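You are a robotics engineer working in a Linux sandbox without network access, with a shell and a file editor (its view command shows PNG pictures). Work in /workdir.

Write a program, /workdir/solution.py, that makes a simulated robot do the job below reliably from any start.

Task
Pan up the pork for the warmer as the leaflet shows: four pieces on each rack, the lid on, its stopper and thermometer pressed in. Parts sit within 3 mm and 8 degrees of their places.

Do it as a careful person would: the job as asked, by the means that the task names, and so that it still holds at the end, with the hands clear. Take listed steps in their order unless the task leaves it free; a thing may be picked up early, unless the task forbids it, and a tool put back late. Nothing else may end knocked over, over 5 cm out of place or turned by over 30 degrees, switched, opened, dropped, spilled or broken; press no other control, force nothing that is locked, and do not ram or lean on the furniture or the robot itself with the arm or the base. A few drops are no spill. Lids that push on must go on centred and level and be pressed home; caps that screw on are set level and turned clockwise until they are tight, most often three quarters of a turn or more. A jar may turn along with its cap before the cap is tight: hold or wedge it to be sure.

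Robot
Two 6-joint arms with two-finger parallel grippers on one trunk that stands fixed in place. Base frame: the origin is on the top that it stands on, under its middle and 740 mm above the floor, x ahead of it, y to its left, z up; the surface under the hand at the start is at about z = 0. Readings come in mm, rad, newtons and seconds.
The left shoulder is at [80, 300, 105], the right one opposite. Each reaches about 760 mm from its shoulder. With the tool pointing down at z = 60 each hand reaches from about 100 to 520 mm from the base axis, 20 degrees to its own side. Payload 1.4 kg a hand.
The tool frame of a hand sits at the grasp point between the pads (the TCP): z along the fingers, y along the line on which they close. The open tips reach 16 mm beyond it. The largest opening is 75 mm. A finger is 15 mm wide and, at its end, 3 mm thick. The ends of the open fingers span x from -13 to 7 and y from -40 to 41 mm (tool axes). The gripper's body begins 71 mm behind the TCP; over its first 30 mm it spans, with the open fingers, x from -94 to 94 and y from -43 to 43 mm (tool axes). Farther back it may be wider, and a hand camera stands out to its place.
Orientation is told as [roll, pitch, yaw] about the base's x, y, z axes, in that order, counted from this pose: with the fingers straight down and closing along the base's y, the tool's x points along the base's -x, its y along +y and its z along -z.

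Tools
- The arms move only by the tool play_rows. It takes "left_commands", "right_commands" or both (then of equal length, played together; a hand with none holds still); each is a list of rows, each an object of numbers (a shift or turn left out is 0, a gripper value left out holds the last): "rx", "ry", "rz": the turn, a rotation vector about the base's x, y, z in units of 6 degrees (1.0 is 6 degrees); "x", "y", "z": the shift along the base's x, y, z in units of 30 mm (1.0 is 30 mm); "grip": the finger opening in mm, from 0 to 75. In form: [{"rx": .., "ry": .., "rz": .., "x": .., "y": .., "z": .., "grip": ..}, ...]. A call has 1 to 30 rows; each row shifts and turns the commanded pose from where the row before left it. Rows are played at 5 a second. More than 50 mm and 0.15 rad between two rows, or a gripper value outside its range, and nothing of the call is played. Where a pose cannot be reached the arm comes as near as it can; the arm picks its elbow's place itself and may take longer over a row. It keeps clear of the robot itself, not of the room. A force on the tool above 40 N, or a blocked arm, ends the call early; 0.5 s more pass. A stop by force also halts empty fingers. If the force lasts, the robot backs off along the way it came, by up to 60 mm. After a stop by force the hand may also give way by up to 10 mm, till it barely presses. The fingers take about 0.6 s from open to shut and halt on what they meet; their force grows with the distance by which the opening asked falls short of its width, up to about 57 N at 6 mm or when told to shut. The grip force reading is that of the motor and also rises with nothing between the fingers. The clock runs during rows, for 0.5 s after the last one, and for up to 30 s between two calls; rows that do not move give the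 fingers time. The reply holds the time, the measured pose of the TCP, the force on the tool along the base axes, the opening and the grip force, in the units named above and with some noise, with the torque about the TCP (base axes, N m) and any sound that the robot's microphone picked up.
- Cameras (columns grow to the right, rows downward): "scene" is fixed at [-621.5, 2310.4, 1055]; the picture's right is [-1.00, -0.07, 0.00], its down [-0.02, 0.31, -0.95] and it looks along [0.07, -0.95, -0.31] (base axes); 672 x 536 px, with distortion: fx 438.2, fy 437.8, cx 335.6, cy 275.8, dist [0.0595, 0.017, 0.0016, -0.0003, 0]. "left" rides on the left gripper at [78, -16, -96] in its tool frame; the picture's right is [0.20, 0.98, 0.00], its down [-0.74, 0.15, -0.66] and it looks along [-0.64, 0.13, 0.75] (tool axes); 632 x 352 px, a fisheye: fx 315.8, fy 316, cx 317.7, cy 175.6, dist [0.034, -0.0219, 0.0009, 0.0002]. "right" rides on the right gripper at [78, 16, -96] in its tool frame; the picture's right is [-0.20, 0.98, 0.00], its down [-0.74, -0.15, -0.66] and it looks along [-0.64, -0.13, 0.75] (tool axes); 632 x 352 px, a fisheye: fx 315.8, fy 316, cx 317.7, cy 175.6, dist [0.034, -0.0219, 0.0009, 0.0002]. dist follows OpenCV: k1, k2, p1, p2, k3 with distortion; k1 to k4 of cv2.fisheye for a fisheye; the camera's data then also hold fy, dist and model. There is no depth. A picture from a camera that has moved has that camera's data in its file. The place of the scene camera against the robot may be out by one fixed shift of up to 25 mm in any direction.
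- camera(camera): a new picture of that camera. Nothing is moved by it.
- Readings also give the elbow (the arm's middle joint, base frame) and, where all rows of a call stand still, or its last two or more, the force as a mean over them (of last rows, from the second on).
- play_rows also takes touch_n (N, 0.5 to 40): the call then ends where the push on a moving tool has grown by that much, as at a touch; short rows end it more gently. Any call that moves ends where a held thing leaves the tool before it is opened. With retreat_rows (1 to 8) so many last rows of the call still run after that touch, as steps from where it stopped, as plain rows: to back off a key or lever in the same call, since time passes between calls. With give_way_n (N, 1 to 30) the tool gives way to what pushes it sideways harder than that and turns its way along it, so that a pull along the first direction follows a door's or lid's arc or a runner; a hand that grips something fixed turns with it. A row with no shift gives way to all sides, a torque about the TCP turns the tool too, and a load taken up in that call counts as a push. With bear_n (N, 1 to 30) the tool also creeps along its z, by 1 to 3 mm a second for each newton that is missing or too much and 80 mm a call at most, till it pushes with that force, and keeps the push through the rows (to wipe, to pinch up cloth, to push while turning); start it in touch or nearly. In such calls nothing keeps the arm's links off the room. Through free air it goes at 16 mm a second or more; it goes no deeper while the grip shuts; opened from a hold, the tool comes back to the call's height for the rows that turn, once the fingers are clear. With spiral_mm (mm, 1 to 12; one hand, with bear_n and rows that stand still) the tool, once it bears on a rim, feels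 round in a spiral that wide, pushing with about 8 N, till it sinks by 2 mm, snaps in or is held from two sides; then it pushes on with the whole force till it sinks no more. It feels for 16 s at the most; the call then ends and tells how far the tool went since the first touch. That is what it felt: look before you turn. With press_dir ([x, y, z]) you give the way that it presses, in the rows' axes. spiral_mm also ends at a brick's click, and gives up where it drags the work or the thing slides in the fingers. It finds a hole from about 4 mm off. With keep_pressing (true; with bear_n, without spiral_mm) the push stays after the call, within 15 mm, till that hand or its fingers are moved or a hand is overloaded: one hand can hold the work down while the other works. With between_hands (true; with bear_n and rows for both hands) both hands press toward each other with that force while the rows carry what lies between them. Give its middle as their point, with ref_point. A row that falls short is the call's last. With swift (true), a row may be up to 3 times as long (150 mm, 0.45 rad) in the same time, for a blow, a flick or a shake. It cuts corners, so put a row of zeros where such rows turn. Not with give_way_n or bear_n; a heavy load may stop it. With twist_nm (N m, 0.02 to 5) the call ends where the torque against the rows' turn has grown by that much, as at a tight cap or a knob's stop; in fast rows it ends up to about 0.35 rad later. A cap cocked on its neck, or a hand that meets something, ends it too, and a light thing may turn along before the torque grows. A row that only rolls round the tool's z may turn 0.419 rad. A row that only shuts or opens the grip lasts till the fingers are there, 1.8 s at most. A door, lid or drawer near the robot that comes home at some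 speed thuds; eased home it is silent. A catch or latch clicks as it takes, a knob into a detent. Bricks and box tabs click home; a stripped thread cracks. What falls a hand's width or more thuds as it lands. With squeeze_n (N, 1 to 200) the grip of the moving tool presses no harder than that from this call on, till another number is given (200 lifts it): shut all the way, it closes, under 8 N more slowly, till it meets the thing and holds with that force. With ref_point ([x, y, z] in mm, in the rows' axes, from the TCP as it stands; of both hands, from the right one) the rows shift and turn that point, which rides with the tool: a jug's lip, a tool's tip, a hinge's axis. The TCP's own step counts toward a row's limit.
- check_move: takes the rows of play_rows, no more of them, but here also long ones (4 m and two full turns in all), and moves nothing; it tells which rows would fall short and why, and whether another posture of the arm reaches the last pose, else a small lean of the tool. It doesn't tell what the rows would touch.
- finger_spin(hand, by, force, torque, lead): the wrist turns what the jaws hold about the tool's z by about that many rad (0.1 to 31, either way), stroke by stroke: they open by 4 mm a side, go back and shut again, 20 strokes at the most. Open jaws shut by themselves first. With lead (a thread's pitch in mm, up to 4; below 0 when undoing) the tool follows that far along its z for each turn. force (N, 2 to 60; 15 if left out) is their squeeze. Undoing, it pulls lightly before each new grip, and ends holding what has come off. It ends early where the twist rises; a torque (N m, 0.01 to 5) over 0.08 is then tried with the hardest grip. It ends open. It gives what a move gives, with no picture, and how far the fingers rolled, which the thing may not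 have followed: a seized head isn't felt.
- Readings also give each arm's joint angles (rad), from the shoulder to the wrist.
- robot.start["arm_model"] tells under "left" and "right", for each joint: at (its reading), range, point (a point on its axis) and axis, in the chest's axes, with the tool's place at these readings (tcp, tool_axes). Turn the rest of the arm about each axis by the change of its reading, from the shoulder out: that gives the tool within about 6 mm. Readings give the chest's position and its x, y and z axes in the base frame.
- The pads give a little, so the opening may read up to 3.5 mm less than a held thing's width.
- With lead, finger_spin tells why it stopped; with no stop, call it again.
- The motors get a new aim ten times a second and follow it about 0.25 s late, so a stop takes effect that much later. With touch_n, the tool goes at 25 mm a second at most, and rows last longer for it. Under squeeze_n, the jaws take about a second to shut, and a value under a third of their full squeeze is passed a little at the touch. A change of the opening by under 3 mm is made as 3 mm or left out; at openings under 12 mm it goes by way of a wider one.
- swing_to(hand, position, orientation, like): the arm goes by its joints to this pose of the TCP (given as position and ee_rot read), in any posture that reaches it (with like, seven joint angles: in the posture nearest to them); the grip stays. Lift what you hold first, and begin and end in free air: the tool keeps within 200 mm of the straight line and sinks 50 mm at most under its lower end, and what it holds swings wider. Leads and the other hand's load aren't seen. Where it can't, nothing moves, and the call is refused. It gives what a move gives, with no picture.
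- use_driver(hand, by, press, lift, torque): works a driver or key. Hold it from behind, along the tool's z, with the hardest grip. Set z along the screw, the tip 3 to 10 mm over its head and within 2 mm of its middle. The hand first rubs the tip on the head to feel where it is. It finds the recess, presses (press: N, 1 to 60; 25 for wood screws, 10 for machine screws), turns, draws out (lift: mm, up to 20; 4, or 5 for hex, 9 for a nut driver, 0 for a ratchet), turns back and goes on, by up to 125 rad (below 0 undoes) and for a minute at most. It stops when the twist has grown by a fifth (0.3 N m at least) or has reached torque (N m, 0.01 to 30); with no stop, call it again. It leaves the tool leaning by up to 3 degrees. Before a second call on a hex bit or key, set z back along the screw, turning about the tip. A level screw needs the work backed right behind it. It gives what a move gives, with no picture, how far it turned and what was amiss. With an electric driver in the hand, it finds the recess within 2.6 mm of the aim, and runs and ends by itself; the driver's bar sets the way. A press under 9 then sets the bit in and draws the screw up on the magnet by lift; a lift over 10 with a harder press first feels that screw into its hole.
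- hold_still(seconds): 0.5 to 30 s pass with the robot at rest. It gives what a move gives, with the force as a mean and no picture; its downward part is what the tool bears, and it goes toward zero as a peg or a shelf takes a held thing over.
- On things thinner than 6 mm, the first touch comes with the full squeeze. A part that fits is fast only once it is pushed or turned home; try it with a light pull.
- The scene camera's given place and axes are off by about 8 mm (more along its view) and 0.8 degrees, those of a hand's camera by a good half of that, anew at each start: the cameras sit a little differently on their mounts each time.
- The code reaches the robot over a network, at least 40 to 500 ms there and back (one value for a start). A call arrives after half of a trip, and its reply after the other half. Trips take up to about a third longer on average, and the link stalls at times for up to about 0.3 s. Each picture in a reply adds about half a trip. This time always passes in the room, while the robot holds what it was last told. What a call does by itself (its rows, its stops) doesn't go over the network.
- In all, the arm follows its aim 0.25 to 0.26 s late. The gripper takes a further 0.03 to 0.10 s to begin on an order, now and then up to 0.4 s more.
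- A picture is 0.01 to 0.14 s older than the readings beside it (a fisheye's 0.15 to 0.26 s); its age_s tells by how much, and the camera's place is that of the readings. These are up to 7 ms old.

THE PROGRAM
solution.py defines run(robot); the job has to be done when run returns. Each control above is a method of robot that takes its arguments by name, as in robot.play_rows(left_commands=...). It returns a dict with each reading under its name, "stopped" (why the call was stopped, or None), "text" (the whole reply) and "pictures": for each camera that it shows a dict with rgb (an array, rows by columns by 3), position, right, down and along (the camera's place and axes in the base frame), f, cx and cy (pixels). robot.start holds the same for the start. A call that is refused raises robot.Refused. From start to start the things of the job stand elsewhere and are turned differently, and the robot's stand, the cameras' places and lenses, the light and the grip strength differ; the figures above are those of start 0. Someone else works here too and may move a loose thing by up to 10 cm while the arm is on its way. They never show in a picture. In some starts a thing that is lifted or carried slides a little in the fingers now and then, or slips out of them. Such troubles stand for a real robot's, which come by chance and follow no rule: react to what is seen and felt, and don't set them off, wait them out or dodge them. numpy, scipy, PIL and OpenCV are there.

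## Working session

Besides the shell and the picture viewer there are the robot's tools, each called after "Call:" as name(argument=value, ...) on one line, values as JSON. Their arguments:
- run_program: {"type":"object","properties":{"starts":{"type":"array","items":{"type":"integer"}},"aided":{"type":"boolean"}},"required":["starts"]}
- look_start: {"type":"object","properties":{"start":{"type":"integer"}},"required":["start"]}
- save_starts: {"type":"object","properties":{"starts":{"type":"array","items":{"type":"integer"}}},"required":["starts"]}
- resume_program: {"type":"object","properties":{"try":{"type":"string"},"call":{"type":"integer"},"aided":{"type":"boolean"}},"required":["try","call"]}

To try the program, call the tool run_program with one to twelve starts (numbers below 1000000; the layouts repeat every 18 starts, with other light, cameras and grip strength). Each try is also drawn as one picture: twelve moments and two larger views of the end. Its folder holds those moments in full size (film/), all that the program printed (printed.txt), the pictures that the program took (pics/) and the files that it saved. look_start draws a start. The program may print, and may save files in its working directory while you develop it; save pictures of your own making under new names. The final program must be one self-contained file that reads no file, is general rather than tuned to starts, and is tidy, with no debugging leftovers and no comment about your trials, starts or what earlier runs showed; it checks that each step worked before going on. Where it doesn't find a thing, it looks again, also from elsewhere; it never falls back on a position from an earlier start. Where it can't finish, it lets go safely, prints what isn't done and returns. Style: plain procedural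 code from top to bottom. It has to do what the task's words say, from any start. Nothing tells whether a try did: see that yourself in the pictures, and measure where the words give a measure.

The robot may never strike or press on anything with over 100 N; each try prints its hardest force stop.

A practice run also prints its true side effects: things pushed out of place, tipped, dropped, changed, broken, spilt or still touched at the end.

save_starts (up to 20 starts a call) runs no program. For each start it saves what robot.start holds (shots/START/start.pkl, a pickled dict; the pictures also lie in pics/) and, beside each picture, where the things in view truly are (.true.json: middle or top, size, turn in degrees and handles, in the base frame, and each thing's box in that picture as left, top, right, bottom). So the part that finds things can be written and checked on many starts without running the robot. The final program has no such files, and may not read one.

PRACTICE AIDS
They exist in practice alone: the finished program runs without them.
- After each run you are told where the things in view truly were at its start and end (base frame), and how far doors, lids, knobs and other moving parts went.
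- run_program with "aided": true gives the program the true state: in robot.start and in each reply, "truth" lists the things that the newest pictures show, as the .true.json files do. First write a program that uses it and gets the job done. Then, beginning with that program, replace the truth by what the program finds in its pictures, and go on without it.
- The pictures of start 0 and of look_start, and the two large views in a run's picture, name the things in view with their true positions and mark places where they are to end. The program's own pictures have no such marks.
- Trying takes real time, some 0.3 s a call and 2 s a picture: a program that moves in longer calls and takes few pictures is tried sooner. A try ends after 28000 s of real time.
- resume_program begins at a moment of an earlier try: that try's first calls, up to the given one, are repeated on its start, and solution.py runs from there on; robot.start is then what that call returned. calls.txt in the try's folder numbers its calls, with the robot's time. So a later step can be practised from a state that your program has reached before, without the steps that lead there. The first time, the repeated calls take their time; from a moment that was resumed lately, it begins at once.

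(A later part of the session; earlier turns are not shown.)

```bash
cd /workdir; cat -n src/a_base.py; cat -n src/b_models.py
```

```text
     1	"""Pan up the pork: two racks with four pieces each, then the lid, its stopper and its thermometer.
     2	
     3	Lengths are in mm and poses are 4 x 4 matrices in the frame of the table.  The hand cameras fit
     4	models of the parts; one Kalman filter holds the poses of the parts and the errors of both arms.
     5	"""
     6	import re
     7	from contextlib import suppress
     8	from itertools import chain, islice, product
     9	
    10	import cv2
    11	import numpy as np
    12	from scipy.sparse.csgraph import dijkstra
    13	from scipy.spatial.transform import Rotation
    14	
    15	
    16	class Record:
    17	    """A bag of named values."""
    18	
    19	    def __init__(self, **values):
    20	        vars(self).update(values)
    21	
    22	
    23	class Setback(Exception):
    24	    """A step went wrong in a way that a fresh look and another try may mend."""
    25	
    26	
    27	# ------------------------------------------------------------------ poses
    28	
    29	UP = np.array([0.0, 0.0, 1.0])
    30	DEG = np.pi / 180
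    31	
    32	
    33	def shift(x=0.0, y=0.0, z=0.0):
    34	    pose = np.eye(4)
    35	    pose[:3, 3] = x, y, z
    36	    return pose
    37	
    38	
    39	def turn(axis, angle):
    40	    """Rotation about axis 0, 1 or 2; an array of angles gives a stack of poses."""
    41	    angle = np.asarray(angle, float)
    42	    pose = np.zeros(angle.shape + (4, 4))
    43	    i, j = (axis + 1) % 3, (axis + 2) % 3
    44	    pose[..., axis, axis] = pose[..., 3, 3] = 1
    45	    pose[..., i, i] = pose[..., j, j] = np.cos(angle)
    46	    pose[..., j, i] = np.sin(angle)
    47	    pose[..., i, j] = -np.sin(angle)
    48	    return pose
    49	
    50	
    51	def inverse(pose):
    52	    return np.linalg.inv(pose)
    53	
    54	
    55	def carry(pose, points):
    56	    return points @ np.swapaxes(pose[..., :3, :3], -1, -2) + pose[..., None, :3, 3]
    57	
    58	
    59	def nudge(pose, step):
    60	    """Shift a pose by step[:3] and turn it about its own origin by the rotation vector step[3:]."""
    61	    moved = pose.copy()
    62	    moved[:3, :3] = cv2.Rodrigues(np.array(step[3:], float))[0] @ pose[:3, :3]
    63	    moved[:3, 3] += step[:3]
    64	    return moved
    65	
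    66	
    67	def difference(pose, origin):
    68	    """The step that nudges origin to pose."""
    69	    rotation = Rotation.from_matrix(pose[:3, :3] @ origin[:3, :3].T)
    70	    return np.r_[pose[:3, 3] - origin[:3, 3], rotation.as_rotvec()]
    71	
    72	
    73	def heading(pose):
    74	    return np.arctan2(pose[1, 0], pose[0, 0])
    75	
    76	
    77	def is_level(pose):
    78	    return abs(pose[2, 2]) > 0.99
    79	
    80	
    81	def length(vectors):
    82	    return np.sqrt(np.sum(np.square(vectors), axis=-1))
    83	
    84	
    85	def unit(vectors):
    86	    return vectors / (length(vectors)[..., None] + 1e-9)
    87	
    88	
    89	# ------------------------------------------------------------------ arms
    90	
    91	SIDE = {"left": 1.0, "right": -1.0}
    92	JOINT_LOW = np.array([-2.583, -1.536, 0.40, -1.536, 0.25, -2.059])
    93	JOINT_HIGH = np.array([3.019, 2.059, 3.054, 1.536, 2.89, 2.059])
    94	UPPER_ARM, FOREARM, ELBOW_BEND = 264.0, np.hypot(60, 245), np.arctan2(60, 245)
    95	TCP_FROM_WRIST = np.array([44.0, 0.0, 166.3])
    96	FINGERS_DOWN = turn(1, np.pi)
    97	
    98	
    99	def mount(hand):
   100	    return shift(60, 300 * SIDE[hand], 105)
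   101	
   102	
   103	def links(hand, joints):
   104	    """Frames of the six links and of the tool, for one set of joint angles or a stack of them."""
   105	    side, q = SIDE[hand], np.moveaxis(np.asarray(joints, float), -1, 0)
   106	    frames = [mount(hand) @ turn(2, -side * q[0])]
   107	    for step in (shift(20) @ turn(1, q[1]), shift(z=UPPER_ARM) @ turn(1, q[2]),
   108	                 shift(-60, 0, 245) @ turn(1, q[3]), shift(z=74) @ turn(0, side * (np.pi / 2 - q[4])),
   109	                 turn(2, -side * q[5]), shift(*TCP_FROM_WRIST)):
   110	        frames.append(frames[-1] @ step)
   111	    return np.stack(frames, -3)
   112	
   113	
   114	def solve_joints(hand, tool):
   115	    """Joint angles for tool poses; NaN where the wrist is out of reach."""
   116	    side = SIDE[hand]
   117	    wrist = tool[..., :3, 3] - tool[..., :3, :3] @ TCP_FROM_WRIST - mount(hand)[:3, 3]
   118	    azimuth = np.arctan2(wrist[..., 1], wrist[..., 0])
   119	    local = turn(2, -azimuth) @ tool
   120	    pitch = np.arctan2(local[..., 0, 2], local[..., 2, 2]) % (2 * np.pi)
   121	    swing = np.arcsin(np.clip(-local[..., 1, 2], -1, 1))
   122	    rest = turn(0, -swing) @ turn(1, -pitch) @ local
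   123	    out = np.hypot(wrist[..., 0], wrist[..., 1]) - 20 - 74 * np.sin(pitch)
   124	    rise = wrist[..., 2] - 74 * np.cos(pitch)
   125	    cosine = (out ** 2 + rise ** 2 - UPPER_ARM ** 2 - FOREARM ** 2) / (2 * UPPER_ARM * FOREARM)
   126	    bend = np.arccos(np.where(np.abs(cosine) < 1, cosine, np.nan))
   127	    shoulder = np.arctan2(out, rise) - np.arctan2(FOREARM * np.sin(bend), UPPER_ARM + FOREARM * np.cos(bend))
   128	    elbow = bend + ELBOW_BEND
   129	    return np.stack([-side * azimuth, shoulder, elbow, pitch - shoulder - elbow, np.pi / 2 - side * swing,
   130	                     -side * np.arctan2(rest[..., 1, 0], rest[..., 0, 0])], -1)
   131	
   132	
   133	def joint_room(joints):
   134	    """Angle left to the nearest joint limit; negative where there is no solution."""
   135	    return np.nan_to_num(np.minimum(joints - JOINT_LOW, JOINT_HIGH - joints).min(-1), nan=-1.0)
   136	
   137	
   138	def joint_axes(hand, frames):
   139	    side = SIDE[hand]
   140	    return np.stack([frames[..., link, :3, axis] * sign for link, (axis, sign) in
   141	                     enumerate([(2, -side), (1, 1), (1, 1), (1, 1), (0, -side), (2, -side)])], -2)
   142	
   143	
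   144	def weight_torques(hand, frames, load=0.0):
   145	    """Torque in N m that the arm's own weight and a load in kg put on each joint."""
   146	    origins = frames[..., :3, 3]
   147	    along = frames[..., 6, :3, 2]
   148	    masses = [(1, 1.47, (origins[..., 1, :] + origins[..., 2, :]) / 2),
   149	              (2, 0.98, (origins[..., 2, :] + origins[..., 3, :]) / 2),
   150	              (3, 0.46, (origins[..., 3, :] + origins[..., 4, :]) / 2),
   151	              (4, 0.35, origins[..., 4, :] + 10 * along),
   152	              (5, 0.60, origins[..., 4, :] + 80 * along), (5, load, origins[..., 6, :])]
   153	    axes, torques = joint_axes(hand, frames), np.zeros(frames.shape[:-3] + (6,))
   154	    for link, mass, centre in masses:
   155	        lever = centre[..., None, :] - origins[..., :link + 1, :]
   156	        torques[..., :link + 1] += 9.81e-3 * mass * (lever[..., 0] * axes[..., :link + 1, 1]
   157	                                                     - lever[..., 1] * axes[..., :link + 1, 0])
   158	    return torques
   159	
   160	
   161	# ------------------------------------------------------------------ cameras
   162	
   163	FOCAL, CENTRE = np.array([315.8, 316.0]), np.array([317.7, 175.6])
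   164	DISTORTION = (0.034, -0.0219, 0.0009, 0.0002)
   165	WIDTH, HEIGHT = 632, 352
   166	
   167	
   168	def camera_mount(hand):
   169	    side = SIDE[hand]
   170	    axes = [[0.2028 * side, 0.9792, 0], [-0.7386, 0.1529 * side, -0.6566], [-0.643, 0.1332 * side, 0.7542]]
   171	    pose = shift(78, -16.2 * side, -96.3)
   172	    pose[:3, :3] = Rotation.from_matrix(np.transpose(axes)).as_matrix()
   173	    return pose
   174	
   175	
   176	def project(points):
   177	    """Pixels of points given in the frame of a hand camera."""
   178	    radius = np.hypot(points[..., 0], points[..., 1]) + 1e-9
   179	    angle = np.minimum(np.arctan2(radius, points[..., 2]), 1.5)
   180	    bent = angle * np.polyval(DISTORTION[::-1] + (1.0,), angle ** 2)
   181	    return CENTRE + FOCAL * points[..., :2] * (bent / radius)[..., None]
   182	
   183	
     1	# ------------------------------------------------------------------ models of the things
     2	
     3	GREY, MEAT, RED, BLUE, FLESH, MOTTLE, GRAIN = range(7)
     4	
     5	
     6	def strip(corners, spacing, radius=0.0, bright=0, face=(0, 0), up=UP, channel=GREY):
     7	    """Edge samples along a polyline.
     8	
     9	    A row holds the point, the tangent, the brighter side, the direction that it shows to, the radius
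    10	    if it is a bright bar, and the picture channel.  Sides count outward from a counterclockwise loop.
    11	    """
    12	    corners = np.array(corners, float)
    13	    steps = np.diff(corners, axis=0)
    14	    ends = np.r_[0, np.cumsum(length(steps))]
    15	    count = max(round(ends[-1] / spacing), 1)
    16	    places = (np.arange(count) + 0.5) * ends[-1] / count
    17	    index = np.searchsorted(ends, places) - 1
    18	    tangents = unit(steps[index])
    19	    outward = unit(np.cross(tangents, up))
    20	    return np.column_stack([corners[index] + (places - ends[index])[:, None] * tangents, tangents, bright * outward,
    21	                            face[0] * outward + face[1] * np.array(up), np.full(count, radius), np.full(count, channel)])
    22	
    23	
    24	def loop(half_x, half_y, corner, z, x=0.0, y=0.0):
    25	    """A closed counterclockwise rectangle with round corners."""
    26	    arcs = []
    27	    for quarter, signs in enumerate([(1, 1), (-1, 1), (-1, -1), (1, -1)]):
    28	        angles = (quarter + np.linspace(0, 1, 7)) * np.pi / 2
    29	        centre = np.multiply(signs, (half_x - corner, half_y - corner)) + (x, y)
    30	        arcs.append(np.c_[centre + corner * np.c_[np.cos(angles), np.sin(angles)], np.full(7, z)])
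    31	    return np.vstack(arcs + [arcs[0][:1]])
    32	
    33	
    34	def ring(radius, z, x=0.0, y=0.0):
    35	    return loop(radius, radius, radius, z, x, y)
    36	
    37	
    38	def slab(half_x, half_y, corner, low, high, x=0.0, y=0.0, wall=np.inf):
    39	    """An upright solid over a rounded rectangle; hollow if a wall thickness is given."""
    40	    return np.array([x, y, (low + high) / 2, half_x - corner, half_y - corner, (high - low) / 2, corner, wall])
    41	
    42	
    43	def distance_to(solids, points, beyond):
    44	    """Signed distance from points to the nearest of the (pose, slabs) solids, exact up to beyond."""
    45	    flat = points.reshape(-1, 3)
    46	    nearest = np.full(len(flat), beyond + 1.0)
    47	    for pose, slabs in solids:
    48	        local = (flat - pose[:3, 3]) @ pose[:3, :3]
    49	        size = slabs[:, 3:6] + slabs[:, 6:7] * [1, 1, 0] + beyond
    50	        close = np.all((local > (slabs[:, :3] - size).min(0)) & (local < (slabs[:, :3] + size).max(0)), 1)
    51	        if close.any():
    52	            x, y, z = np.moveaxis(np.abs(local[close, None] - slabs[:, :3]) - slabs[:, 3:6], -1, 0)
    53	            side = np.hypot(np.maximum(x, 0), np.maximum(y, 0)) + np.minimum(np.maximum(x, y), 0) - slabs[:, 6]
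    54	            side = np.maximum(side, -side - slabs[:, 7])
    55	            gap = np.hypot(np.maximum(side, 0), np.maximum(z, 0)) + np.minimum(np.maximum(side, z), 0)
    56	            nearest[close] = np.minimum(nearest[close], gap.min(1))
    57	    return nearest.reshape(points.shape[:-1])
    58	
    59	
    60	def tipped(bodies, degrees):
    61	    """The pose in which these bodies touch the ground when they are tipped so far."""
    62	    pose = turn(0, degrees * DEG)
    63	    return shift(z=-carry(pose, np.vstack(bodies))[:, 2].min()) @ pose
    64	
    65	
    66	def model(name, slabs, edges=(), bodies=(), toppled=(), **options):
    67	    """A kind of thing; its origin lies on the surface that it stands on.
    68	
    69	    slabs fill its volume, edges are its visible lines, and bodies are convex parts known by their outline.
    70	    sketch, if given, stands in for both in the search.  twins are the moves after which it looks much the same.
    71	    toppled are the angles at which it comes to rest when it falls over.
    72	    """
    73	    traits = dict(channel=GREY, roughness=0.3, spacing=3.0, needed=0.45, period=np.pi, opaque=True, mass=0.02,
    74	                  sketch=[], twins=[], rests=[shift()] + [tipped(bodies, degrees) for degrees in toppled])
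    75	    return Record(name=name, slabs=np.array(slabs), edges=np.vstack([np.zeros((0, 14)), *edges]), bodies=list(bodies),
    76	                  **{**traits, **options})
    77	
    78	
    79	def rack_model(name, deck, half_width):
    80	    """Wires along x at the height deck, raised cross bars, a tab in the middle and four legs."""
    81	    bars = (-133.6, -73.5, 73.5, 133.6)
    82	    edges = [strip([(-128, y, deck), (128, y, deck)], 8 if abs(y) == 60 else 24, 1.2) for y in range(-60, 61, 12)]
    83	    edges += [strip([(x, -56, deck + 6.9), (x, 56, deck + 6.9)], 4, 1.5) for x in bars]
    84	    edges += [strip([(0, -22, deck + 32.3), (0, 22, deck + 32.3)], 4, 2)]
    85	    slabs = [slab(136, 62, 0, deck - 2, deck + 1.5), slab(2, 25, 0, deck, deck + 33)]
    86	    slabs += [slab(1.5, 62, 0, deck, deck + 8.5, x) for x in bars]
    87	    slabs += [slab(2, 2, 0, 0, deck, x, y) for x in (-116, 116) for y in (2 - half_width, half_width - 2)]
    88	    return model(name, slabs, edges, mass=0.15, twins=[shift(y=12 * wires) for wires in (-3, -2, -1, 1, 2, 3)])
    89	
    90	
    91	def lathe(*profile):
    92	    """Corners of a round convex body from (radius, z) pairs."""
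    93	    return np.vstack([ring(radius, z) for radius, z in profile])
    94	
    95	
    96	def skin(profile, spacing):
    97	    """Samples all over a loaf that is given by the half length, half width and height of its contours."""
    98	    parts = []
    99	    for low, high in zip(profile, profile[1:]):
   100	        _, out, up = high - low
   101	        count = round(np.hypot(out, up) / spacing)
   102	        for x, y, z in low + np.outer(np.arange(count) + 0.5, high - low) / count:
   103	            parts.append(strip(loop(x, y, y, z), spacing, face=unit(np.array([up, -out]))))
   104	    return np.vstack(parts)
   105	
   106	
   107	PAN_FLOOR, LOW_DECK, TALL_DECK, GRATE_TOP = 4.0, 7.9, 60.4, 18.0
   108	GROMMET_X, GROMMET_Z, HANDLE_Z = 73.5, 78.5, 105.0
   109	PORK_BOX, PORK_AXIS = np.array([104.0, 45.5]), 21.0
   110	PORK_PROFILE = np.array([(30, 1, 0), (41, 12, 0.3), (46, 17, 2.5), (50.3, 19.5, 10), (50.4, 20.5, 20), (44, 17.5, 32),
   111	                         (33, 10.5, 38.6), (23, 0.5, 40)])
   112	PAN = model("pan", [slab(158, 92, 39, 55, 60, wall=9), slab(151, 86, 34, 0, 55, wall=5), slab(145, 80, 30, 0, PAN_FLOOR)],
   113	            [strip(loop(149.3, 83, 31, 59.8), 7, bright=1), strip(loop(157.6, 91.9, 39.7, 59.3), 7),
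   114	             strip(loop(146.6, 81.4, 29.6, 2.2), 7, bright=1, face=(1, -0.25))], needed=0.4)
   115	LOW_RACK = rack_model("low rack", LOW_DECK, 62.5)
   116	TALL_RACK = rack_model("tall rack", TALL_DECK, 76)
   117	LID = model("lid", [slab(157, 91, 39, 0, 8), slab(148, 82, 30, 8, 40), slab(145, 79, 27, 40, 68), slab(137, 71, 20, 68, 76),
   118	                    slab(40, 6, 6, 99, 112), slab(6, 6, 6, 76, 99, -34), slab(6, 6, 6, 76, 99, 34)],
   119	            [strip([(-24, 0, HANDLE_Z), (24, 0, HANDLE_Z)], 3, 6)]
   120	            + [strip(ring(8, 80.2, x), 3, bright=-1, face=(1, 0.1)) for x in (-34, 34)]
   121	            + [strip(ring(radius, z, side * GROMMET_X), spacing, bright=bright) for side, radius, z, spacing, bright in
   122	               ((-1, 11.3, GROMMET_Z, 3, -1), (-1, 6, 77.2, 2.4, 1), (1, 9.1, GROMMET_Z, 3, -1), (1, 2.6, 77.2, 1.6, 1))],
   123	            [loop(157, 91.2, 39.5, 5.5),
   124	             np.vstack([loop(144.6 + more, 78.7 + more, 27 + more, z) for more, z in ((3.9, 7), (0, 59), (-2.8, 65.7), (-14, 74.7))])],
   125	            sketch=[strip(loop(157, 91.2, 39.5, 5.5), 16), strip(loop(142, 76, 24, 66), 24), strip([(-30, 0, HANDLE_Z), (30, 0, HANDLE_Z)], 2, 6)]
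   126	            + [strip(ring(10, GROMMET_Z, x), 3, bright=-1) for x in (-GROMMET_X, GROMMET_X)], 
   127	            twins=[turn(2, np.pi)], spacing=7.0, needed=0.4, mass=0.45)
   128	GRATE = model("grate", [slab(152, 140, 8, 0, 13.5), slab(149, 128, 0, 13.5, GRATE_TOP)],
   129	              [strip([(-146, y, 17), (146, y, 17)], 20, 1.5) for y in np.linspace(-126.4, 126.4, 15)]
   130	              + [strip(loop(151, 137.4, 4, 11.4), 8)], needed=0.35, opaque=False)
   131	PORK = model("pork", [slab(50, 21.5, 20, 0, 28), slab(44, 16, 15, 28, 40)],
   132	             bodies=[np.vstack([loop(x, y, y, z) for x, y, z in PORK_PROFILE[2:-1]])], skin=skin(PORK_PROFILE, 2.5),
   133	             channel=MEAT, roughness=2.0, spacing=4.0, needed=0.4, mass=0.1)
   134	STOPPER = model("stopper", [slab(5.3, 5.3, 5.3, 0, 8), slab(13, 13, 13, 8, 12), slab(8.5, 8.5, 8.5, 12, 28.5)],
   135	                bodies=[lathe((4.7, 0), (5.4, 1), (5.4, 7.9)), lathe((13, 7.9), (13, 10.9), (7.7, 13)),
   136	                        lathe((7.7, 13), (8.7, 25.9), (7.3, 27.9))], toppled=(47, 106), channel=RED, spacing=1.5, period=0.0)
   137	THERMOMETER = model("thermometer",
   138	                    [slab(2.2, 2.2, 2.2, 0, 21.5), slab(7.5, 7.5, 7.5, 21.5, 25.5), slab(21, 21, 21, 25.5, 38)],
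   139	                    [strip(ring(18.8, 37.7), 1, bright=-1, face=(0, 1)), strip(ring(21, 35.6), 4, face=(1, -0.5)),
   140	                     strip(ring(20.2, 25.8), 1.5, bright=-1, face=(-0.7, -1))],
   141	                    [lathe((2.2, 0), (2.2, 22)), lathe((7.5, 21.5), (7.5, 26)),
   142	                     lathe((19.7, 25.5), (21, 27.6), (21, 35.5), (19.1, 37.7))],
   143	                    sketch=[strip(ring(18.8, 37.7), 2, bright=-1)], toppled=(56, 90, 180),
   144	                    spacing=2.0, needed=0.35, period=0.0)
   145	HELD_THERMOMETER = model("held thermometer", THERMOMETER.slabs,
   146	                         [strip(ring(19.1, 37.7), 2.5, bright=-1, face=(0, 1)), strip(ring(21, 35.6), 3, face=(1, -0.5))],
   147	                         THERMOMETER.bodies, spacing=1.5, needed=0.21)
   148	HOLDER = model("holder", [slab(60, 22, 0, 0, 30), slab(81, 11, 0, 0, 5)],
   149	               bodies=[np.vstack([loop(58.5, 20.5, 0, z) for z in (0, 30)])], channel=BLUE, roughness=1.0, needed=0.35)
   150	LEAFLET = model("leaflet", [slab(212, 96 - z / 4, 0, z, z + 45, y=z / 4) for z in range(0, 265, 45)],
   151	                [strip([(-210, -94, 3), (210, -94, 3), (210, 42, 265), (-210, 42, 265), (-210, -94, 3)], 12,
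   152	                       bright=-1, up=(0, -0.89, 0.46))], roughness=2.0, needed=0.35, period=2 * np.pi)
   153	
   154	
```

```bash
cd /workdir; cat -n src/c_fit.py; cat -n src/d_search.py
```

```text
     1	# ------------------------------------------------------------------ fitting a model to a picture
     2	
     3	NEAR = np.array([5, 5, 7, 2 * DEG, 2 * DEG, 3 * DEG])
     4	
     5	
     6	def carry_edges(pose, edges):
     7	    directions = edges[:, 3:12].reshape(-1, 3, 3) @ pose[:3, :3].T
     8	    return np.hstack([carry(pose, edges[:, :3]), directions.reshape(-1, 9), edges[:, 12:]])
     9	
    10	
    11	def edges_of(kind, pose, camera):
    12	    """The model's edges in the table frame, with the outline that its round bodies show to this camera."""
    13	    return carry_edges(pose, np.vstack([kind.edges] + outline(kind, (inverse(pose) @ camera)[:3, 3])))
    14	
    15	
    16	def outline(kind, eye):
    17	    """Edge samples round the union of the model's convex bodies, as seen from eye."""
    18	    ahead = unit(-eye)
    19	    across = unit(np.cross(ahead, np.eye(3)[np.argmin(np.abs(ahead))]))
    20	    plane = np.stack([across, np.cross(ahead, across)], 1)
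    21	    rims = []
    22	    for body in kind.bodies:
    23	        depths = (body - eye) @ ahead / length(eye)
    24	        flat = np.float32((body - eye) @ plane / depths[:, None])
    25	        order = cv2.convexHull(flat, returnPoints=False)[:, 0]
    26	        order = np.r_[order, order[0]]
    27	        rims.append((flat[order], depths[order]))
    28	    parts = []
    29	    for flat, depths in rims:
    30	        part = strip(flat @ plane.T, kind.spacing, bright=0 if kind.channel == GREY else -1, up=ahead, channel=kind.channel)
    31	        ends = np.r_[0, np.cumsum(length(np.diff(flat, axis=0)))]
    32	        depth = np.interp((np.arange(len(part)) + 0.5) * ends[-1] / len(part), ends, depths)
    33	        clear = np.ones(len(part), bool)
    34	        for other, _ in rims:
    35	            if other is not flat:
    36	                clear &= [cv2.pointPolygonTest(other, point, True) < -0.3 for point in (part[:, :3] @ plane).tolist()]
    37	        part[:, :3] = eye + (part[:, :3] - eye) * depth[:, None]
    38	        parts.append(part[clear])
    39	    return parts
    40	
    41	
    42	def sample(image, pixels):
    43	    flat = np.float32(pixels).reshape(len(pixels), -1, 2)
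    44	    return cv2.remap(image, flat, None, cv2.INTER_LINEAR, borderMode=cv2.BORDER_REPLICATE).reshape(pixels.shape[:-1])
    45	
    46	
    47	def in_picture(view, points):
    48	    """Which points lie in the part of the picture that the fingers leave free."""
    49	    pixels = project(carry(inverse(view.camera), points))
    50	    inside = np.all((pixels > 0) & (pixels < [WIDTH - 1, HEIGHT - 1]), -1)
    51	    columns, rows = np.moveaxis(np.where(inside[..., None], pixels, 0).round().astype(int), -1, 0)
    52	    return inside & view.free[rows, columns]
    53	
    54	
    55	def facing(view, edges):
    56	    back = unit(view.camera[:3, 3] - edges[:, :3])
    57	    return (np.sum(back * edges[:, 9:12], 1) >= 0) & (length(np.cross(back, edges[:, 3:6])) > 0.2)
    58	
    59	
    60	def in_sight(view, edges, screens=(), backdrops=()):
    61	    """Which edge samples face the camera, lie in the picture, are behind no screen and before no backdrop."""
    62	    back = view.camera[:3, 3] - edges[:, :3]
    63	    seen = facing(view, edges) & in_picture(view, edges[:, :3]) & (length(back) > 45)
    64	    for solids, steps in ((screens, np.r_[0, np.geomspace(4, 260, 24)]), (backdrops, -np.arange(5, 200, 12))):
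    65	        if len(solids) and seen.any():
    66	            steps = np.minimum(steps, length(back[seen])[:, None] - 30)
    67	            rays = edges[seen, None, :3] + steps[..., None] * unit(back[seen])[:, None]
    68	            seen[seen] = distance_to(solids, rays, 1).min(1) > 1
    69	    return seen
    70	
    71	
    72	def profiles(view, edges, centre, reach):
    73	    """How strongly each edge shows at half-pixel steps across it, and how a change of pose moves it."""
    74	    into_camera = inverse(view.camera)
    75	    points = edges[:, :3]
    76	    pixels = project(carry(into_camera, points))
    77	    slopes = np.stack([project(carry(into_camera, points + step)) - pixels for step in np.eye(3)], 1)
    78	    along = unit(np.einsum("ni,nij->nj", edges[:, 3:6], slopes))
    79	    across = along[:, ::-1] * [1, -1]
    80	    gradient = np.einsum("nij,nj->ni", slopes, across)
    81	    offsets = np.arange(-reach, reach + 0.1, 0.5)
    82	    is_bar = edges[:, 12] > 0
    83	    half_width = np.where(is_bar, np.maximum(length(gradient) * edges[:, 12], 0.9), 0)
    84	    sides = np.stack([-half_width + 0.8, -half_width - 0.8, half_width + 0.8, half_width - 0.8], 1)
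    85	    spots = (pixels[:, None, None, None] + (sides[:, :, None] + offsets)[..., None, None] * across[:, None, None, None]
    86	             + np.array([-1.5, 0, 1.5])[:, None] * along[:, None, None, None])
    87	    values = np.zeros(spots.shape[:3])
    88	    for channel in np.unique(edges[:, 13]).astype(int):
    89	        chosen = edges[:, 13] == channel
    90	        values[chosen] = sample(view.images[channel], spots[chosen]).mean(-1)
    91	    rise, fall = values[:, 0] - values[:, 1], values[:, 3] - values[:, 2]
    92	    sign = np.sign(np.sum(gradient * edges[:, 6:9], 1))[:, None]
    93	    strength = np.where(is_bar[:, None], (rise + fall) / 2 - np.abs(rise - fall) / 4,
    94	                        np.where(sign == 0, np.abs(rise), rise * sign))
    95	    return strength, np.hstack([gradient, np.cross(points - centre, gradient)])
    96	
    97	
    98	def peaks(strength):
    99	    """Offsets in pixels and weights of the local maxima of each profile."""
   100	    before, here, after = strength[:, :-2], strength[:, 1:-1], strength[:, 2:]
   101	    is_peak = (here >= before) & (here > after) & (here > 0.025)
   102	    offsets = (np.arange(here.shape[1]) - (here.shape[1] - 1) / 2) / 2
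   103	    offsets = offsets + 0.25 * (before - after) / np.minimum(before - 2 * here + after, -1e-6)
   104	    return np.where(is_peak, offsets, 0), np.where(is_peak, np.tanh(here / 0.12), 0)
   105	
   106	
   107	def best_guess(strength, jacobian, spread):
   108	    """The change of pose, drawn from its spread, that puts the most samples on edges."""
   109	    random = np.random.default_rng(0)
   110	    root, rows = np.linalg.cholesky(spread), np.arange(len(strength))
   111	    response = np.float32(np.pad(np.tanh(np.maximum(strength, 0) / 0.15), ((0, 0), (1, 1))))
   112	    middle = response.shape[1] // 2
   113	    chosen = np.zeros((1, 6))
   114	    for size, count in ((1.1, 1500), (0.45, 60), (0.2, 50), (0.08, 40)):
   115	        smooth = cv2.GaussianBlur(response, (0, 1), max(size * middle / 16, 1), sigmaY=0.01)
   116	        draws = np.vstack([chosen, (chosen + size * random.normal(size=(count, len(chosen), 6))).reshape(-1, 6)])
   117	        columns = np.clip(np.rint(2 * draws @ (jacobian @ root).T).astype(int) + middle, 0, 2 * middle)
   118	        scores = smooth[rows, columns].mean(1) - 0.002 * length(draws) ** 2
   119	        chosen = draws[np.argsort(-scores)[:10]]
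   120	    return root @ chosen[0]
   121	
   122	
   123	def fit(view, kind, expected, spread, hidden_by=(), start=None):
   124	    """Fit a model near its expected pose, or near start; gives the pose, its spread and how well it matched.
   125	
   126	    score is the part of the visible edges that was found beyond chance, share the part that was visible.
   127	    """
   128	    pose, firmness = expected if start is None else start, np.linalg.inv(spread)
   129	    for stage, width in enumerate((0, 1.5, 1.0, 0.7)):
   130	        edges = edges_of(kind, pose, view.camera)
   131	        if stage < 2 or kind.bodies:
   132	            seen = in_sight(view, edges, *hidden_by)
   133	        if seen.sum() < 12:
   134	            return Record(pose=expected, score=0.0, share=0.0, surprise=0.0)
   135	        share, edges = seen.sum() / max(facing(view, edges).sum(), seen.sum()), edges[seen]
   136	        if stage == 0:
   137	            jacobian = profiles(view, edges, pose[:3, 3], 0)[1]
   138	            near = spread if start is None else np.linalg.inv(firmness + np.diag(NEAR ** -2.0))
   139	            reach = np.ceil(min(3 * np.percentile(np.sqrt(np.sum(jacobian @ near * jacobian, 1)), 80), 30))
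   140	            if reach > 3:
   141	                pose = nudge(pose, best_guess(*profiles(view, edges, pose[:3, 3], reach), near))
   142	            continue
   143	        slack = np.hypot(1, kind.roughness * FOCAL[0] / np.median(length(edges[:, :3] - view.camera[:3, 3])))
   144	        width *= slack
   145	        reach = np.ceil(5 * width)
   146	        strength, jacobian = profiles(view, edges, pose[:3, 3], reach)
   147	        offsets, weights = peaks(strength)
   148	        so_far, step = difference(pose, expected), np.zeros(6)
   149	        for _ in range(4):
   150	            belief = weights * np.exp(-0.5 * ((offsets - (jacobian @ step)[:, None]) / width) ** 2)
   151	            total = belief.sum(1)
   152	            trust = total / (total + 0.15) / slack ** 2
   153	            target = np.sum(belief * offsets, 1) / (total + 1e-9)
   154	            information = firmness + jacobian.T @ (jacobian * trust[:, None])
   155	            step = np.linalg.solve(information, jacobian.T @ (trust * target) - firmness @ so_far)
   156	        pose = nudge(pose, step)
   157	    chance = min(weights.sum(1).mean() * 1.25 * width / (reach - 0.5), 0.8)
   158	    step = difference(pose, expected)
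   159	    return Record(pose=pose, spread=np.linalg.inv(information), step=step, surprise=step @ firmness @ step,
   160	                  score=(belief.max(1).mean() - chance) / (1 - chance), share=share, edges=edges, found=belief.max(1))
   161	
   162	
   163	def best_twin(view, kind, pose, hidden_by):
   164	    """Of a pose and those in which the thing looks much the same, the move to the one that matches best, and its fit."""
   165	    moves = [np.eye(4), *kind.twins]
   166	    fits = [fit(view, kind, pose @ move, np.diag(NEAR / 5) ** 2, hidden_by) for move in moves]
   167	    best = np.argmax([found.score * found.share ** 0.1 + 0.04 * (found is fits[0]) for found in fits])
   168	    return moves[best], fits[best]
   169	
   170	
     1	# ------------------------------------------------------------------ searching a picture
     2	
     3	CELL, MARGIN = 6.0, 40
     4	DIRECTIONS = np.arange(12) * np.pi / 12
     5	
     6	
     7	def ground(centre, radius, z, cell):
     8	    """A level square grid of points, indexed by x and then by y."""
     9	    steps = np.arange(-radius, radius, cell) + cell / 2
    10	    x, y = np.meshgrid(centre[0] + steps, centre[1] + steps, indexing="ij")
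    11	    return np.stack([x, y, np.full_like(x, z)], -1)
    12	
    13	
    14	def edge_maps(view, channel, centre, radius, z):
    15	    """Per direction and per cell of a level plane: how clearly a step up, a step down, a bar or any step shows."""
    16	    points = ground(centre, radius, z, CELL / 2)
    17	    seen = in_picture(view, points) & (length(points - view.camera[:3, 3]) < 750)
    18	    flat = sample(view.images[channel], project(carry(inverse(view.camera), points)))
    19	    dx, dy, dxx, dyy, dxy = (cv2.Sobel(flat, -1, in_y, in_x, scale=0.25)
    20	                             for in_x, in_y in ((1, 0), (0, 1), (2, 0), (0, 2), (1, 1)))
    21	    slope, twist = np.hypot(dx, dy) + 1e-6, np.hypot(dxx - dyy, 2 * dxy) + 1e-6
    22	    step_size = np.tanh(slope / 0.15) * seen
    23	    bar_size = np.tanh(np.maximum(twist - dxx - dyy, 0) / 0.4) * seen
    24	    maps = []
    25	    for angle in np.float32(DIRECTIONS):
    26	        cosine = (dx * np.cos(angle) + dy * np.sin(angle)) / slope
    27	        double = ((dyy - dxx) * np.cos(2 * angle) - 2 * dxy * np.sin(2 * angle)) / twist
    28	        layers = [size * np.maximum(1 - (1 - agreement) / fade, 0) for size, agreement, fade in
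    29	                  ((step_size, cosine, 0.1), (step_size, -cosine, 0.1), (bar_size, double, 0.4))]
    30	        maps.append([cv2.dilate(layer, np.ones((4, 4)))[1::2, 1::2] for layer in layers])
    31	    maps = np.array(maps)
    32	    maps = np.concatenate([maps, maps[:, :2].max(1, keepdims=True)], 1)
    33	    return np.int8(100 * (maps - 0.6 * maps.mean(0)))
    34	
    35	
    36	def template(kind, rest):
    37	    """About a hundred edge samples that show from anywhere above a thing."""
    38	    if kind.sketch:
    39	        return carry_edges(rest, np.vstack(kind.sketch))
    40	    edges = edges_of(kind, rest, shift(z=2000))
    41	    if kind.bodies:
    42	        edges[len(kind.edges):, 2] = edges[len(kind.edges):, 2].mean()
    43	    edges = edges[edges[:, 11] >= 0]
    44	    return edges[::max(len(edges) // 110, 1)]
    45	
    46	
    47	def search(view, kind, rest, centre, radius, count, cache):
    48	    """The turns and level shifts of the pose rest, within radius of centre, that best explain a picture."""
    49	    size = 2 * round(radius / CELL)
    50	    edges = template(kind, rest)
    51	    levels = [(kind.channel, z) for z in np.round(edges[:, 2] / 16 + 0.01) * 16]
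    52	    for channel, z in set(levels) - set(cache):
    53	        cache[channel, z] = edge_maps(view, channel, centre, (size / 2 + MARGIN) * CELL, z)
    54	    normals = np.cross(edges[:, 3:6], UP)
    55	    polarity = np.sign(np.sum(normals * edges[:, 6:9], 1))
    56	    yaws = np.arange(0, kind.period + 0.01, 4 * DEG) if is_level(rest) else np.arange(0, 360, 12) * DEG
    57	    scores = np.zeros((len(yaws), size, size), np.int16)
    58	    for score, yaw in zip(scores, yaws):
    59	        cells = np.rint(carry(turn(2, yaw), edges[:, :3])[:, :2] / CELL).astype(int) + MARGIN
    60	        facing = np.rint((np.arctan2(normals[:, 1], normals[:, 0]) + yaw + np.pi * (polarity < 0)) * 12 / np.pi) % 24
    61	        layers = np.where(edges[:, 12] > 0, 2, np.where(polarity == 0, 3, facing // 12))
    62	        for (i, j), level, direction, layer in zip(cells.tolist(), levels, (facing % 12).astype(int), layers.astype(int)):
    63	            score += cache[level][direction, layer, i:i + size, j:j + size]
    64	    best, best_yaw, poses = scores.max(0), yaws[scores.argmax(0)], []
    65	    while len(poses) < count and best.max() > 15 * len(edges):
    66	        i, j = np.unravel_index(best.argmax(), best.shape)
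    67	        x, y = centre[:2] + (np.array([i, j]) - size / 2 + 0.5) * CELL
    68	        poses.append(shift(x, y) @ turn(2, best_yaw[i, j]) @ rest)
    69	        best[max(i - 4, 0):i + 5, max(j - 4, 0):j + 5] = 0
    70	    return poses
    71	
    72	
```

```bash
cd /workdir; cat -n src/e_filter.py
```

```text
     1	# ------------------------------------------------------------------ the estimate of arms and things
     2	
     3	# An arm's errors: joint offsets, joint give per N m, a drift that fades with posture, and its mount.
     4	OFFSETS, GIVE, DRIFT, BASE = slice(0, 6), slice(6, 12), slice(12, 18), slice(18, 24)
     5	USUAL_ERRORS = np.r_[np.r_[np.zeros(6), 0, 0.06, 0, 0.15, 0.75, 0, np.zeros(6)] * DEG, 2.8, 0, -1, 0, -0.87 * DEG, 0]
     6	ERROR_SIZES = np.r_[np.r_[0.6, 0.6, 0.7, 2.7, 1.8, 2.7, 0.001, 0.03, 0.03, 0.2, 0.25, 0.3,
     7	                          0.1, 0.08, 0.1, 0.15, 0.15, 0.15] * DEG, 11, 4, 4, np.array([0.3, 0.55, 0.1]) * DEG]
     8	BACKLASH = np.array([0.14, 0, 0, 0, 0.04, 0.04]) * DEG
     9	MOUNT_SIZES = np.array([6, 5, 6, 0.5 * DEG, 0.5 * DEG, 0.5 * DEG])
    10	
    11	
    12	def new_world(robot):
    13	    arms = {hand: Record(hand=hand, errors=USUAL_ERRORS.copy(), slot=slice(24 * index, 24 * index + 24),
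    14	                         camera=camera_mount(hand), mount_spread=np.diag(MOUNT_SIZES ** 2), mounted=False, held=None,
    15	                         joints=np.zeros(6), last_look=np.zeros(6), slack=np.zeros(6), failures=[])
    16	            for index, hand in enumerate(SIDE)}
    17	    world = Record(robot=robot, arms=arms, things=[], spread=np.diag(np.tile(ERROR_SIZES, 2) ** 2),
    18	                   unexplored=[], random=np.random.default_rng(0))
    19	    note(world, robot.start)
    20	    return world
    21	
    22	
    23	def note(world, reply):
    24	    """Take in the readings of a reply."""
    25	    world.clock = reply["clock"]
    26	    for hand, arm in world.arms.items():
    27	        joints = np.delete(reply[hand + "_joint angles"], 2)
    28	        arm.slack = np.clip(arm.slack - (joints - arm.joints), -BACKLASH, BACKLASH)
    29	        arm.joints, arm.opening = joints, reply[hand + "_grip_width"]
    30	        if arm.held:
    31	            move(world, arm.held, tool_pose(arm) @ arm.held.grip)
    32	    return reply
    33	
    34	
    35	def riders(world, thing):
    36	    """The things that have been put on or into this one."""
    37	    direct = [other for other in world.things if other.place and other.place.parent is thing]
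    38	    return direct + [rider for other in direct for rider in riders(world, other)]
    39	
    40	
    41	def move(world, thing, pose):
    42	    """Give a thing a new pose; what it carries goes along."""
    43	    change = pose @ inverse(thing.pose)
    44	    for moved in [thing, *riders(world, thing)]:
    45	        moved.pose = change @ moved.pose
    46	
    47	
    48	def joint_errors(arm, joints, load=None):
    49	    load = (arm.held.kind.mass if arm.held else 0.0) if load is None else load
    50	    return arm.errors[OFFSETS] + arm.errors[DRIFT] + arm.errors[GIVE] * weight_torques(arm.hand, links(arm.hand, joints), load)
    51	
    52	
    53	def mount_error(arm):
    54	    return nudge(mount(arm.hand), arm.errors[BASE]) @ inverse(mount(arm.hand))
    55	
    56	
    57	def true_links(arm, joints):
    58	    """Where the links truly are at these joint readings."""
    59	    return mount_error(arm) @ links(arm.hand, joints + joint_errors(arm, joints))
    60	
    61	
    62	def tool_pose(arm):
    63	    return true_links(arm, arm.joints + arm.slack)[6]
    64	
    65	
    66	def joints_for(arm, tool):
    67	    """The joint readings at which the tool truly has this pose."""
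    68	    joints = solve_joints(arm.hand, inverse(mount_error(arm)) @ tool)
    69	    return joints - joint_errors(arm, joints)
    70	
    71	
    72	def turned_spread(pose, sizes):
    73	    """The spread in table axes of errors whose sizes are given along the pose's heading."""
    74	    axes = np.kron(np.eye(2), turn(2, heading(pose))[:3, :3])
    75	    return axes @ np.diag(np.square(sizes)) @ axes.T
    76	
    77	
    78	def add_thing(world, kind):
    79	    count = len(world.spread)
    80	    world.spread = np.pad(world.spread, (0, 6))
    81	    world.things.append(Record(kind=kind, slot=slice(count, count + 6), pose=None, place=None, seen=False, checked=False,
    82	                               handled=False, covered=False, snapped=False, corrections=0, misses=0,
    83	                               odds=np.float64(ROLLS == 0), shape_odds=1.0, lay=np.full(3, np.inf)))
    84	    return world.things[-1]
    85	
    86	
    87	def forget(world, thing, pose, sizes):
    88	    """Start a thing's estimate anew at this pose."""
    89	    thing.pose, thing.checked = pose, False
    90	    world.spread[thing.slot] = world.spread[:, thing.slot] = 0
    91	    world.spread[thing.slot, thing.slot] = turned_spread(pose, sizes)
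    92	
    93	
    94	def loosen(world, thing, sizes):
    95	    world.spread[thing.slot, thing.slot] += turned_spread(thing.pose, sizes)
    96	
    97	
    98	def solids(things):
    99	    return [(thing.pose, thing.kind.slabs) for thing in things if thing.pose is not None]
   100	
   101	
   102	def blinds(world, thing):
   103	    """The solids that may hide a thing, and those against which its outline would not show."""
   104	    others, is_rack = [other for other in world.things if other is not thing], thing.kind in (LOW_RACK, TALL_RACK)
   105	    return (solids(other for other in others if other.kind.opaque),
   106	            solids(other for other in others
   107	                   if other.kind.channel == thing.kind.channel != GREY or (is_rack and other.kind is LEAFLET)))
   108	
   109	
   110	def aim(world, view):
   111	    """Bring a view's camera pose up to date; the drift of other postures is forgotten on the way."""
   112	    arm = view.arm
   113	    kept = np.exp(-length(view.joints - arm.last_look) / 1.2)
   114	    arm.last_look = view.joints
   115	    arm.errors[DRIFT] *= kept
   116	    index = np.arange(arm.slot.start, arm.slot.stop)[DRIFT]
   117	    world.spread[index] *= kept
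   118	    world.spread[:, index] *= kept
   119	    world.spread[index, index] += (1 - kept ** 2) * ERROR_SIZES[DRIFT] ** 2
   120	    view.camera = true_links(arm, view.joints)[6] @ arm.camera
   121	
   122	
   123	def arm_effect(world, arm, joints, point):
   124	    """How the errors of the estimate shift and turn a point that rides with the hand."""
   125	    frames = true_links(arm, joints)
   126	    axes = joint_axes(arm.hand, frames)
   127	    by_joint = np.hstack([np.cross(axes, point - frames[:6, :3, 3]), axes]).T
   128	    by_mount = np.eye(6)
   129	    by_mount[:3, 3:] = np.cross(np.eye(3), point - mount(arm.hand)[:3, 3]).T
   130	    effect = np.zeros((6, len(world.spread)))
   131	    effect[:, arm.slot] = np.hstack([by_joint, by_joint * weight_torques(arm.hand, frames), by_joint, by_mount])
   132	    return effect
   133	
   134	
   135	def is_exact(kind):
   136	    """Whether a model is so true to its thing that any view of it tells where it is."""
   137	    return kind.roughness < 1
   138	
   139	
   140	def fit_noise(kind, ray):
   141	    """What a fit to one picture may be off by, for the model is not exact; most of it along the ray."""
   142	    span = length(kind.slabs[:, 3:5] + kind.slabs[:, 6:7]).max()
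   143	    error = kind.roughness / 1.5 + length(ray) / 1500
   144	    noise = np.diag(np.square([error] * 3 + [2 * error / span] * 2 + [error / span]))
   145	    noise[:3, :3] += np.outer(ray, ray) * (error / span) ** 2
   146	    return noise
   147	
   148	
   149	def absorb(world, effect, spread, step, new_spread):
   150	    """Kalman update: a quantity that was expected with this spread has moved by step and has new_spread."""
   151	    gain = np.linalg.solve(spread, effect @ world.spread).T
   152	    change = gain @ step
   153	    world.spread -= gain @ (spread - new_spread) @ gain.T
   154	    world.spread = (world.spread + world.spread.T) / 2
   155	    for arm in world.arms.values():
   156	        arm.errors = arm.errors + change[arm.slot]
   157	    for thing in world.things:
   158	        if thing.pose is not None:
   159	            thing.pose = nudge(thing.pose, change[thing.slot])
   160	
   161	
   162	def examine(world, view, thing, start=None):
   163	    """Fit a thing where it is expected."""
   164	    aim(world, view)
   165	    centre = thing.pose[:3, 3]
   166	    effect = -arm_effect(world, view.arm, view.joints, centre)
   167	    effect[:, thing.slot] = np.eye(6)
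   168	    spread = effect @ world.spread @ effect.T + fit_noise(thing.kind, centre - view.camera[:3, 3])
   169	    found = fit(view, thing.kind, thing.pose, spread, blinds(world, thing), start)
   170	    found.good = found.score > thing.kind.needed and found.share > 0.15 and found.surprise < 28
   171	    found.effect, found.prior = effect, spread
   172	    return found
   173	
   174	
   175	def observe(world, view, thing, start=None):
   176	    """Fit a thing where it is expected and, if it is there, learn from the fit."""
   177	    found = examine(world, view, thing, start)
   178	    if found.good:
   179	        absorb(world, found.effect, found.prior, found.step, found.spread)
   180	    return found
   181	
   182	
   183	def silhouette(view, thing):
   184	    """The spots that a piece of pork covers in the level plane through its middle, in its own frame."""
   185	    grid = ground((0, 0), 64, 18, 0.5)[:, 68:-68]
   186	    pixels = project(carry(inverse(view.camera) @ thing.pose, grid))
   187	    flesh, core = sample(view.images[FLESH], pixels), np.all(np.abs(grid[..., :2]) < (35, 12), -1)
   188	    meat = (sample(view.images[MEAT], pixels) > 0.36) & (flesh > 0.3 * np.median(flesh[core]))
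   189	    labels = cv2.connectedComponents(cv2.morphologyEx(np.uint8(meat), cv2.MORPH_OPEN, np.ones((11, 5))))[1]
   190	    return grid[labels == np.bincount(labels[labels > 0], minlength=2).argmax()][:, :2]
   191	
   192	
   193	def measure_pork(world, view, thing):
   194	    """Fit the box that all pieces fill, whatever their shape, to the sides of one and to its end under the camera."""
   195	    aim(world, view)
   196	    spots = silhouette(view, thing)
   197	    if len(spots) < 5000:
   198	        return False
   199	    eye = (inverse(thing.pose) @ view.camera)[:3, 3]
   200	    end = np.array([np.sign(eye[0]), 0])
   201	    centre = (spots.min(0) + spots.max(0)) / 2 + end * (np.ptp(spots, axis=0) - PORK_BOX) / 2
   202	    parallax = 6 * (eye[:2] - end * PORK_BOX / 2) / eye[2]
   203	    excess = np.maximum(np.abs(np.ptp(spots, axis=0) - PORK_BOX) - (3, 1), 0)
   204	    effect = -arm_effect(world, view.arm, view.joints, thing.pose[:3, 3])
   205	    effect[:, thing.slot] = np.eye(6)
   206	    effect = thing.pose[:3, :2].T @ effect[:3]
   207	    spread = effect @ world.spread @ effect.T + np.diag(0.8 ** 2 + parallax ** 2 + (excess / 2) ** 2 + (excess / 3) ** 4)
   208	    absorb(world, effect, spread, centre, np.zeros((2, 2)))
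   209	    return True
   210	
   211	
   212	def remember(world):
   213	    return world.spread.copy(), [(item, vars(item).copy()) for item in [*world.arms.values(), *world.things]]
   214	
   215	
   216	def recall(world, memory):
   217	    world.spread = memory[0].copy()
   218	    for item, fields in memory[1]:
   219	        vars(item).update(fields)
   220	
   221	
   222	# ------------------------------------------------------------------ pictures
   223	
   224	FINGER = np.array([(6.7, 0, 16), (6.7, 2.6, 16), (-5.5, 0, 16), (-5.5, 2.6, 16),
   225	                   (6.7, 0, -10.4), (6.7, 7.5, -10.4), (-27, 0, -10.4), (-27, 7.5, -10.4),
   226	                   (6.7, 2, -53.3), (6.7, 25.5, -53.3), (-64, 2, -53.3), (-64, 25.5, -53.3),
   227	                   (6.7, 2, -72), (6.7, 25.5, -72), (-64, 2, -72), (-64, 25.5, -72)])
   228	
   229	
   230	def free_pixels(arm):
   231	    """The part of the picture that the gripper does not cover."""
   232	    free = np.ones((HEIGHT, WIDTH), np.uint8)
   233	    parts = [FINGER[rows] * [1, side, 1] + [0, side * arm.opening / 2, 0]
   234	             for side in (1, -1) for rows in (slice(0, 8), slice(4, 16))]
   235	    shares = np.linspace(0, 1, 5)[:, None, None, None]
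   236	    for corners in parts + [loop(45, 48, 0, -60, -38)[::7], loop(45, 48, 0, -75, -38)[::7]]:
   237	        dense = (shares * corners + (1 - shares) * corners[:, None]).reshape(-1, 3)
   238	        cv2.fillConvexPoly(free, cv2.convexHull(project(carry(inverse(arm.camera), dense)).astype(np.int32)), 0)
   239	    return cv2.erode(free, np.ones((9, 9)), borderValue=0) > 0
   240	
   241	
   242	def blur(image, sigma):
   243	    return cv2.GaussianBlur(np.float32(image), (0, 0), sigma)
   244	
   245	
   246	def spread_out(image, size):
   247	    return cv2.dilate(image, np.ones((size, size)))
   248	
   249	
   250	def channels(rgb):
   251	    """Local contrast, four cuts of a redness that is blind to grey, brass and colour cast, and the meat's
   252	    coarse and fine pattern without its glints."""
   253	    grey, smooth = blur(rgb.mean(2), 0.5) + 12, blur(rgb, 0.7)
   254	    redness = np.log(smooth + 12) @ np.float32([1, -1.6, 0.6])
   255	    cast = np.median(redness[np.abs(redness - np.percentile(redness[::5], 30)) < 0.1])
   256	    redness -= cast
   257	    meat = blur(cv2.medianBlur(4 * np.clip(redness, 0.08, 0.24), 5), 0.7)
   258	    red = np.maximum(smooth @ np.float32([np.exp(-cast), -1.6, 0.6]), 0)
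   259	    red *= spread_out(np.clip(4 * redness - 1.4, 0, 1), 9) / np.maximum(blur(spread_out(red, 15), 5), 15)
   260	    flesh = blur(rgb, 1) @ np.float32([np.exp(-cast) + 0.3, -1.6, 0.6])
   261	    pattern = np.log(np.maximum(rgb @ np.array([1, 0, -0.7]), 0) + 15)
   262	    return [grey / blur(grey, 12), meat, red, np.clip(-3 * redness, 0.1, 0.7), flesh,
   263	            blur(pattern, 1.5) - blur(pattern, 10), blur(pattern, 0.8) - blur(pattern, 4)]
   264	
   265	
   266	def take_view(world, arm):
   267	    rgb = world.robot.camera(camera=arm.hand)["pictures"][arm.hand]["rgb"]
   268	    view = Record(arm=arm, joints=arm.joints + arm.slack, free=free_pixels(arm), images=channels(rgb))
   269	    aim(world, view)
   270	    return view
   271	
   272	
   273	def find_camera_mount(arm, view):
   274	    """Correct the camera's place on the hand from the edges of the open fingers."""
   275	    edges = []
   276	    for side in (1, -1):
   277	        corners = FINGER * [1, side, 1] + [0, side * arm.opening / 2, 0]
   278	        far_edge = [(-5.6, side * arm.opening / 2, 15.3), (-48, side * (arm.opening / 2 + 2.2), -34.6)]
   279	        edges += [strip(corners[[0, 1, 5, 9]], 2, bright=-side, up=(1, 0, 0)), strip(far_edge, 3, bright=side, up=(1, 0, 0))]
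   280	    on_hand = Record(camera=arm.camera, images=view.images, free=np.indices((HEIGHT, WIDTH))[0] < 295)
   281	    starts = [None] if arm.mounted else [shift(*arm.camera[:3, :3] @ step) for step in product((-6, 6), (-6, 6), (-20, -10, 0, 10, 20))]
   282	    found = max((fit(on_hand, model("fingers", [], edges), np.eye(4), arm.mount_spread, start=start) for start in starts),
   283	                key=lambda found: found.score)
   284	    if found.score > 0.55 and found.surprise < 28:
   285	        arm.camera, arm.mounted = inverse(found.pose) @ arm.camera, True
   286	        arm.mount_spread = found.spread + np.diag((MOUNT_SIZES / 30) ** 2)
   287	
   288	
```

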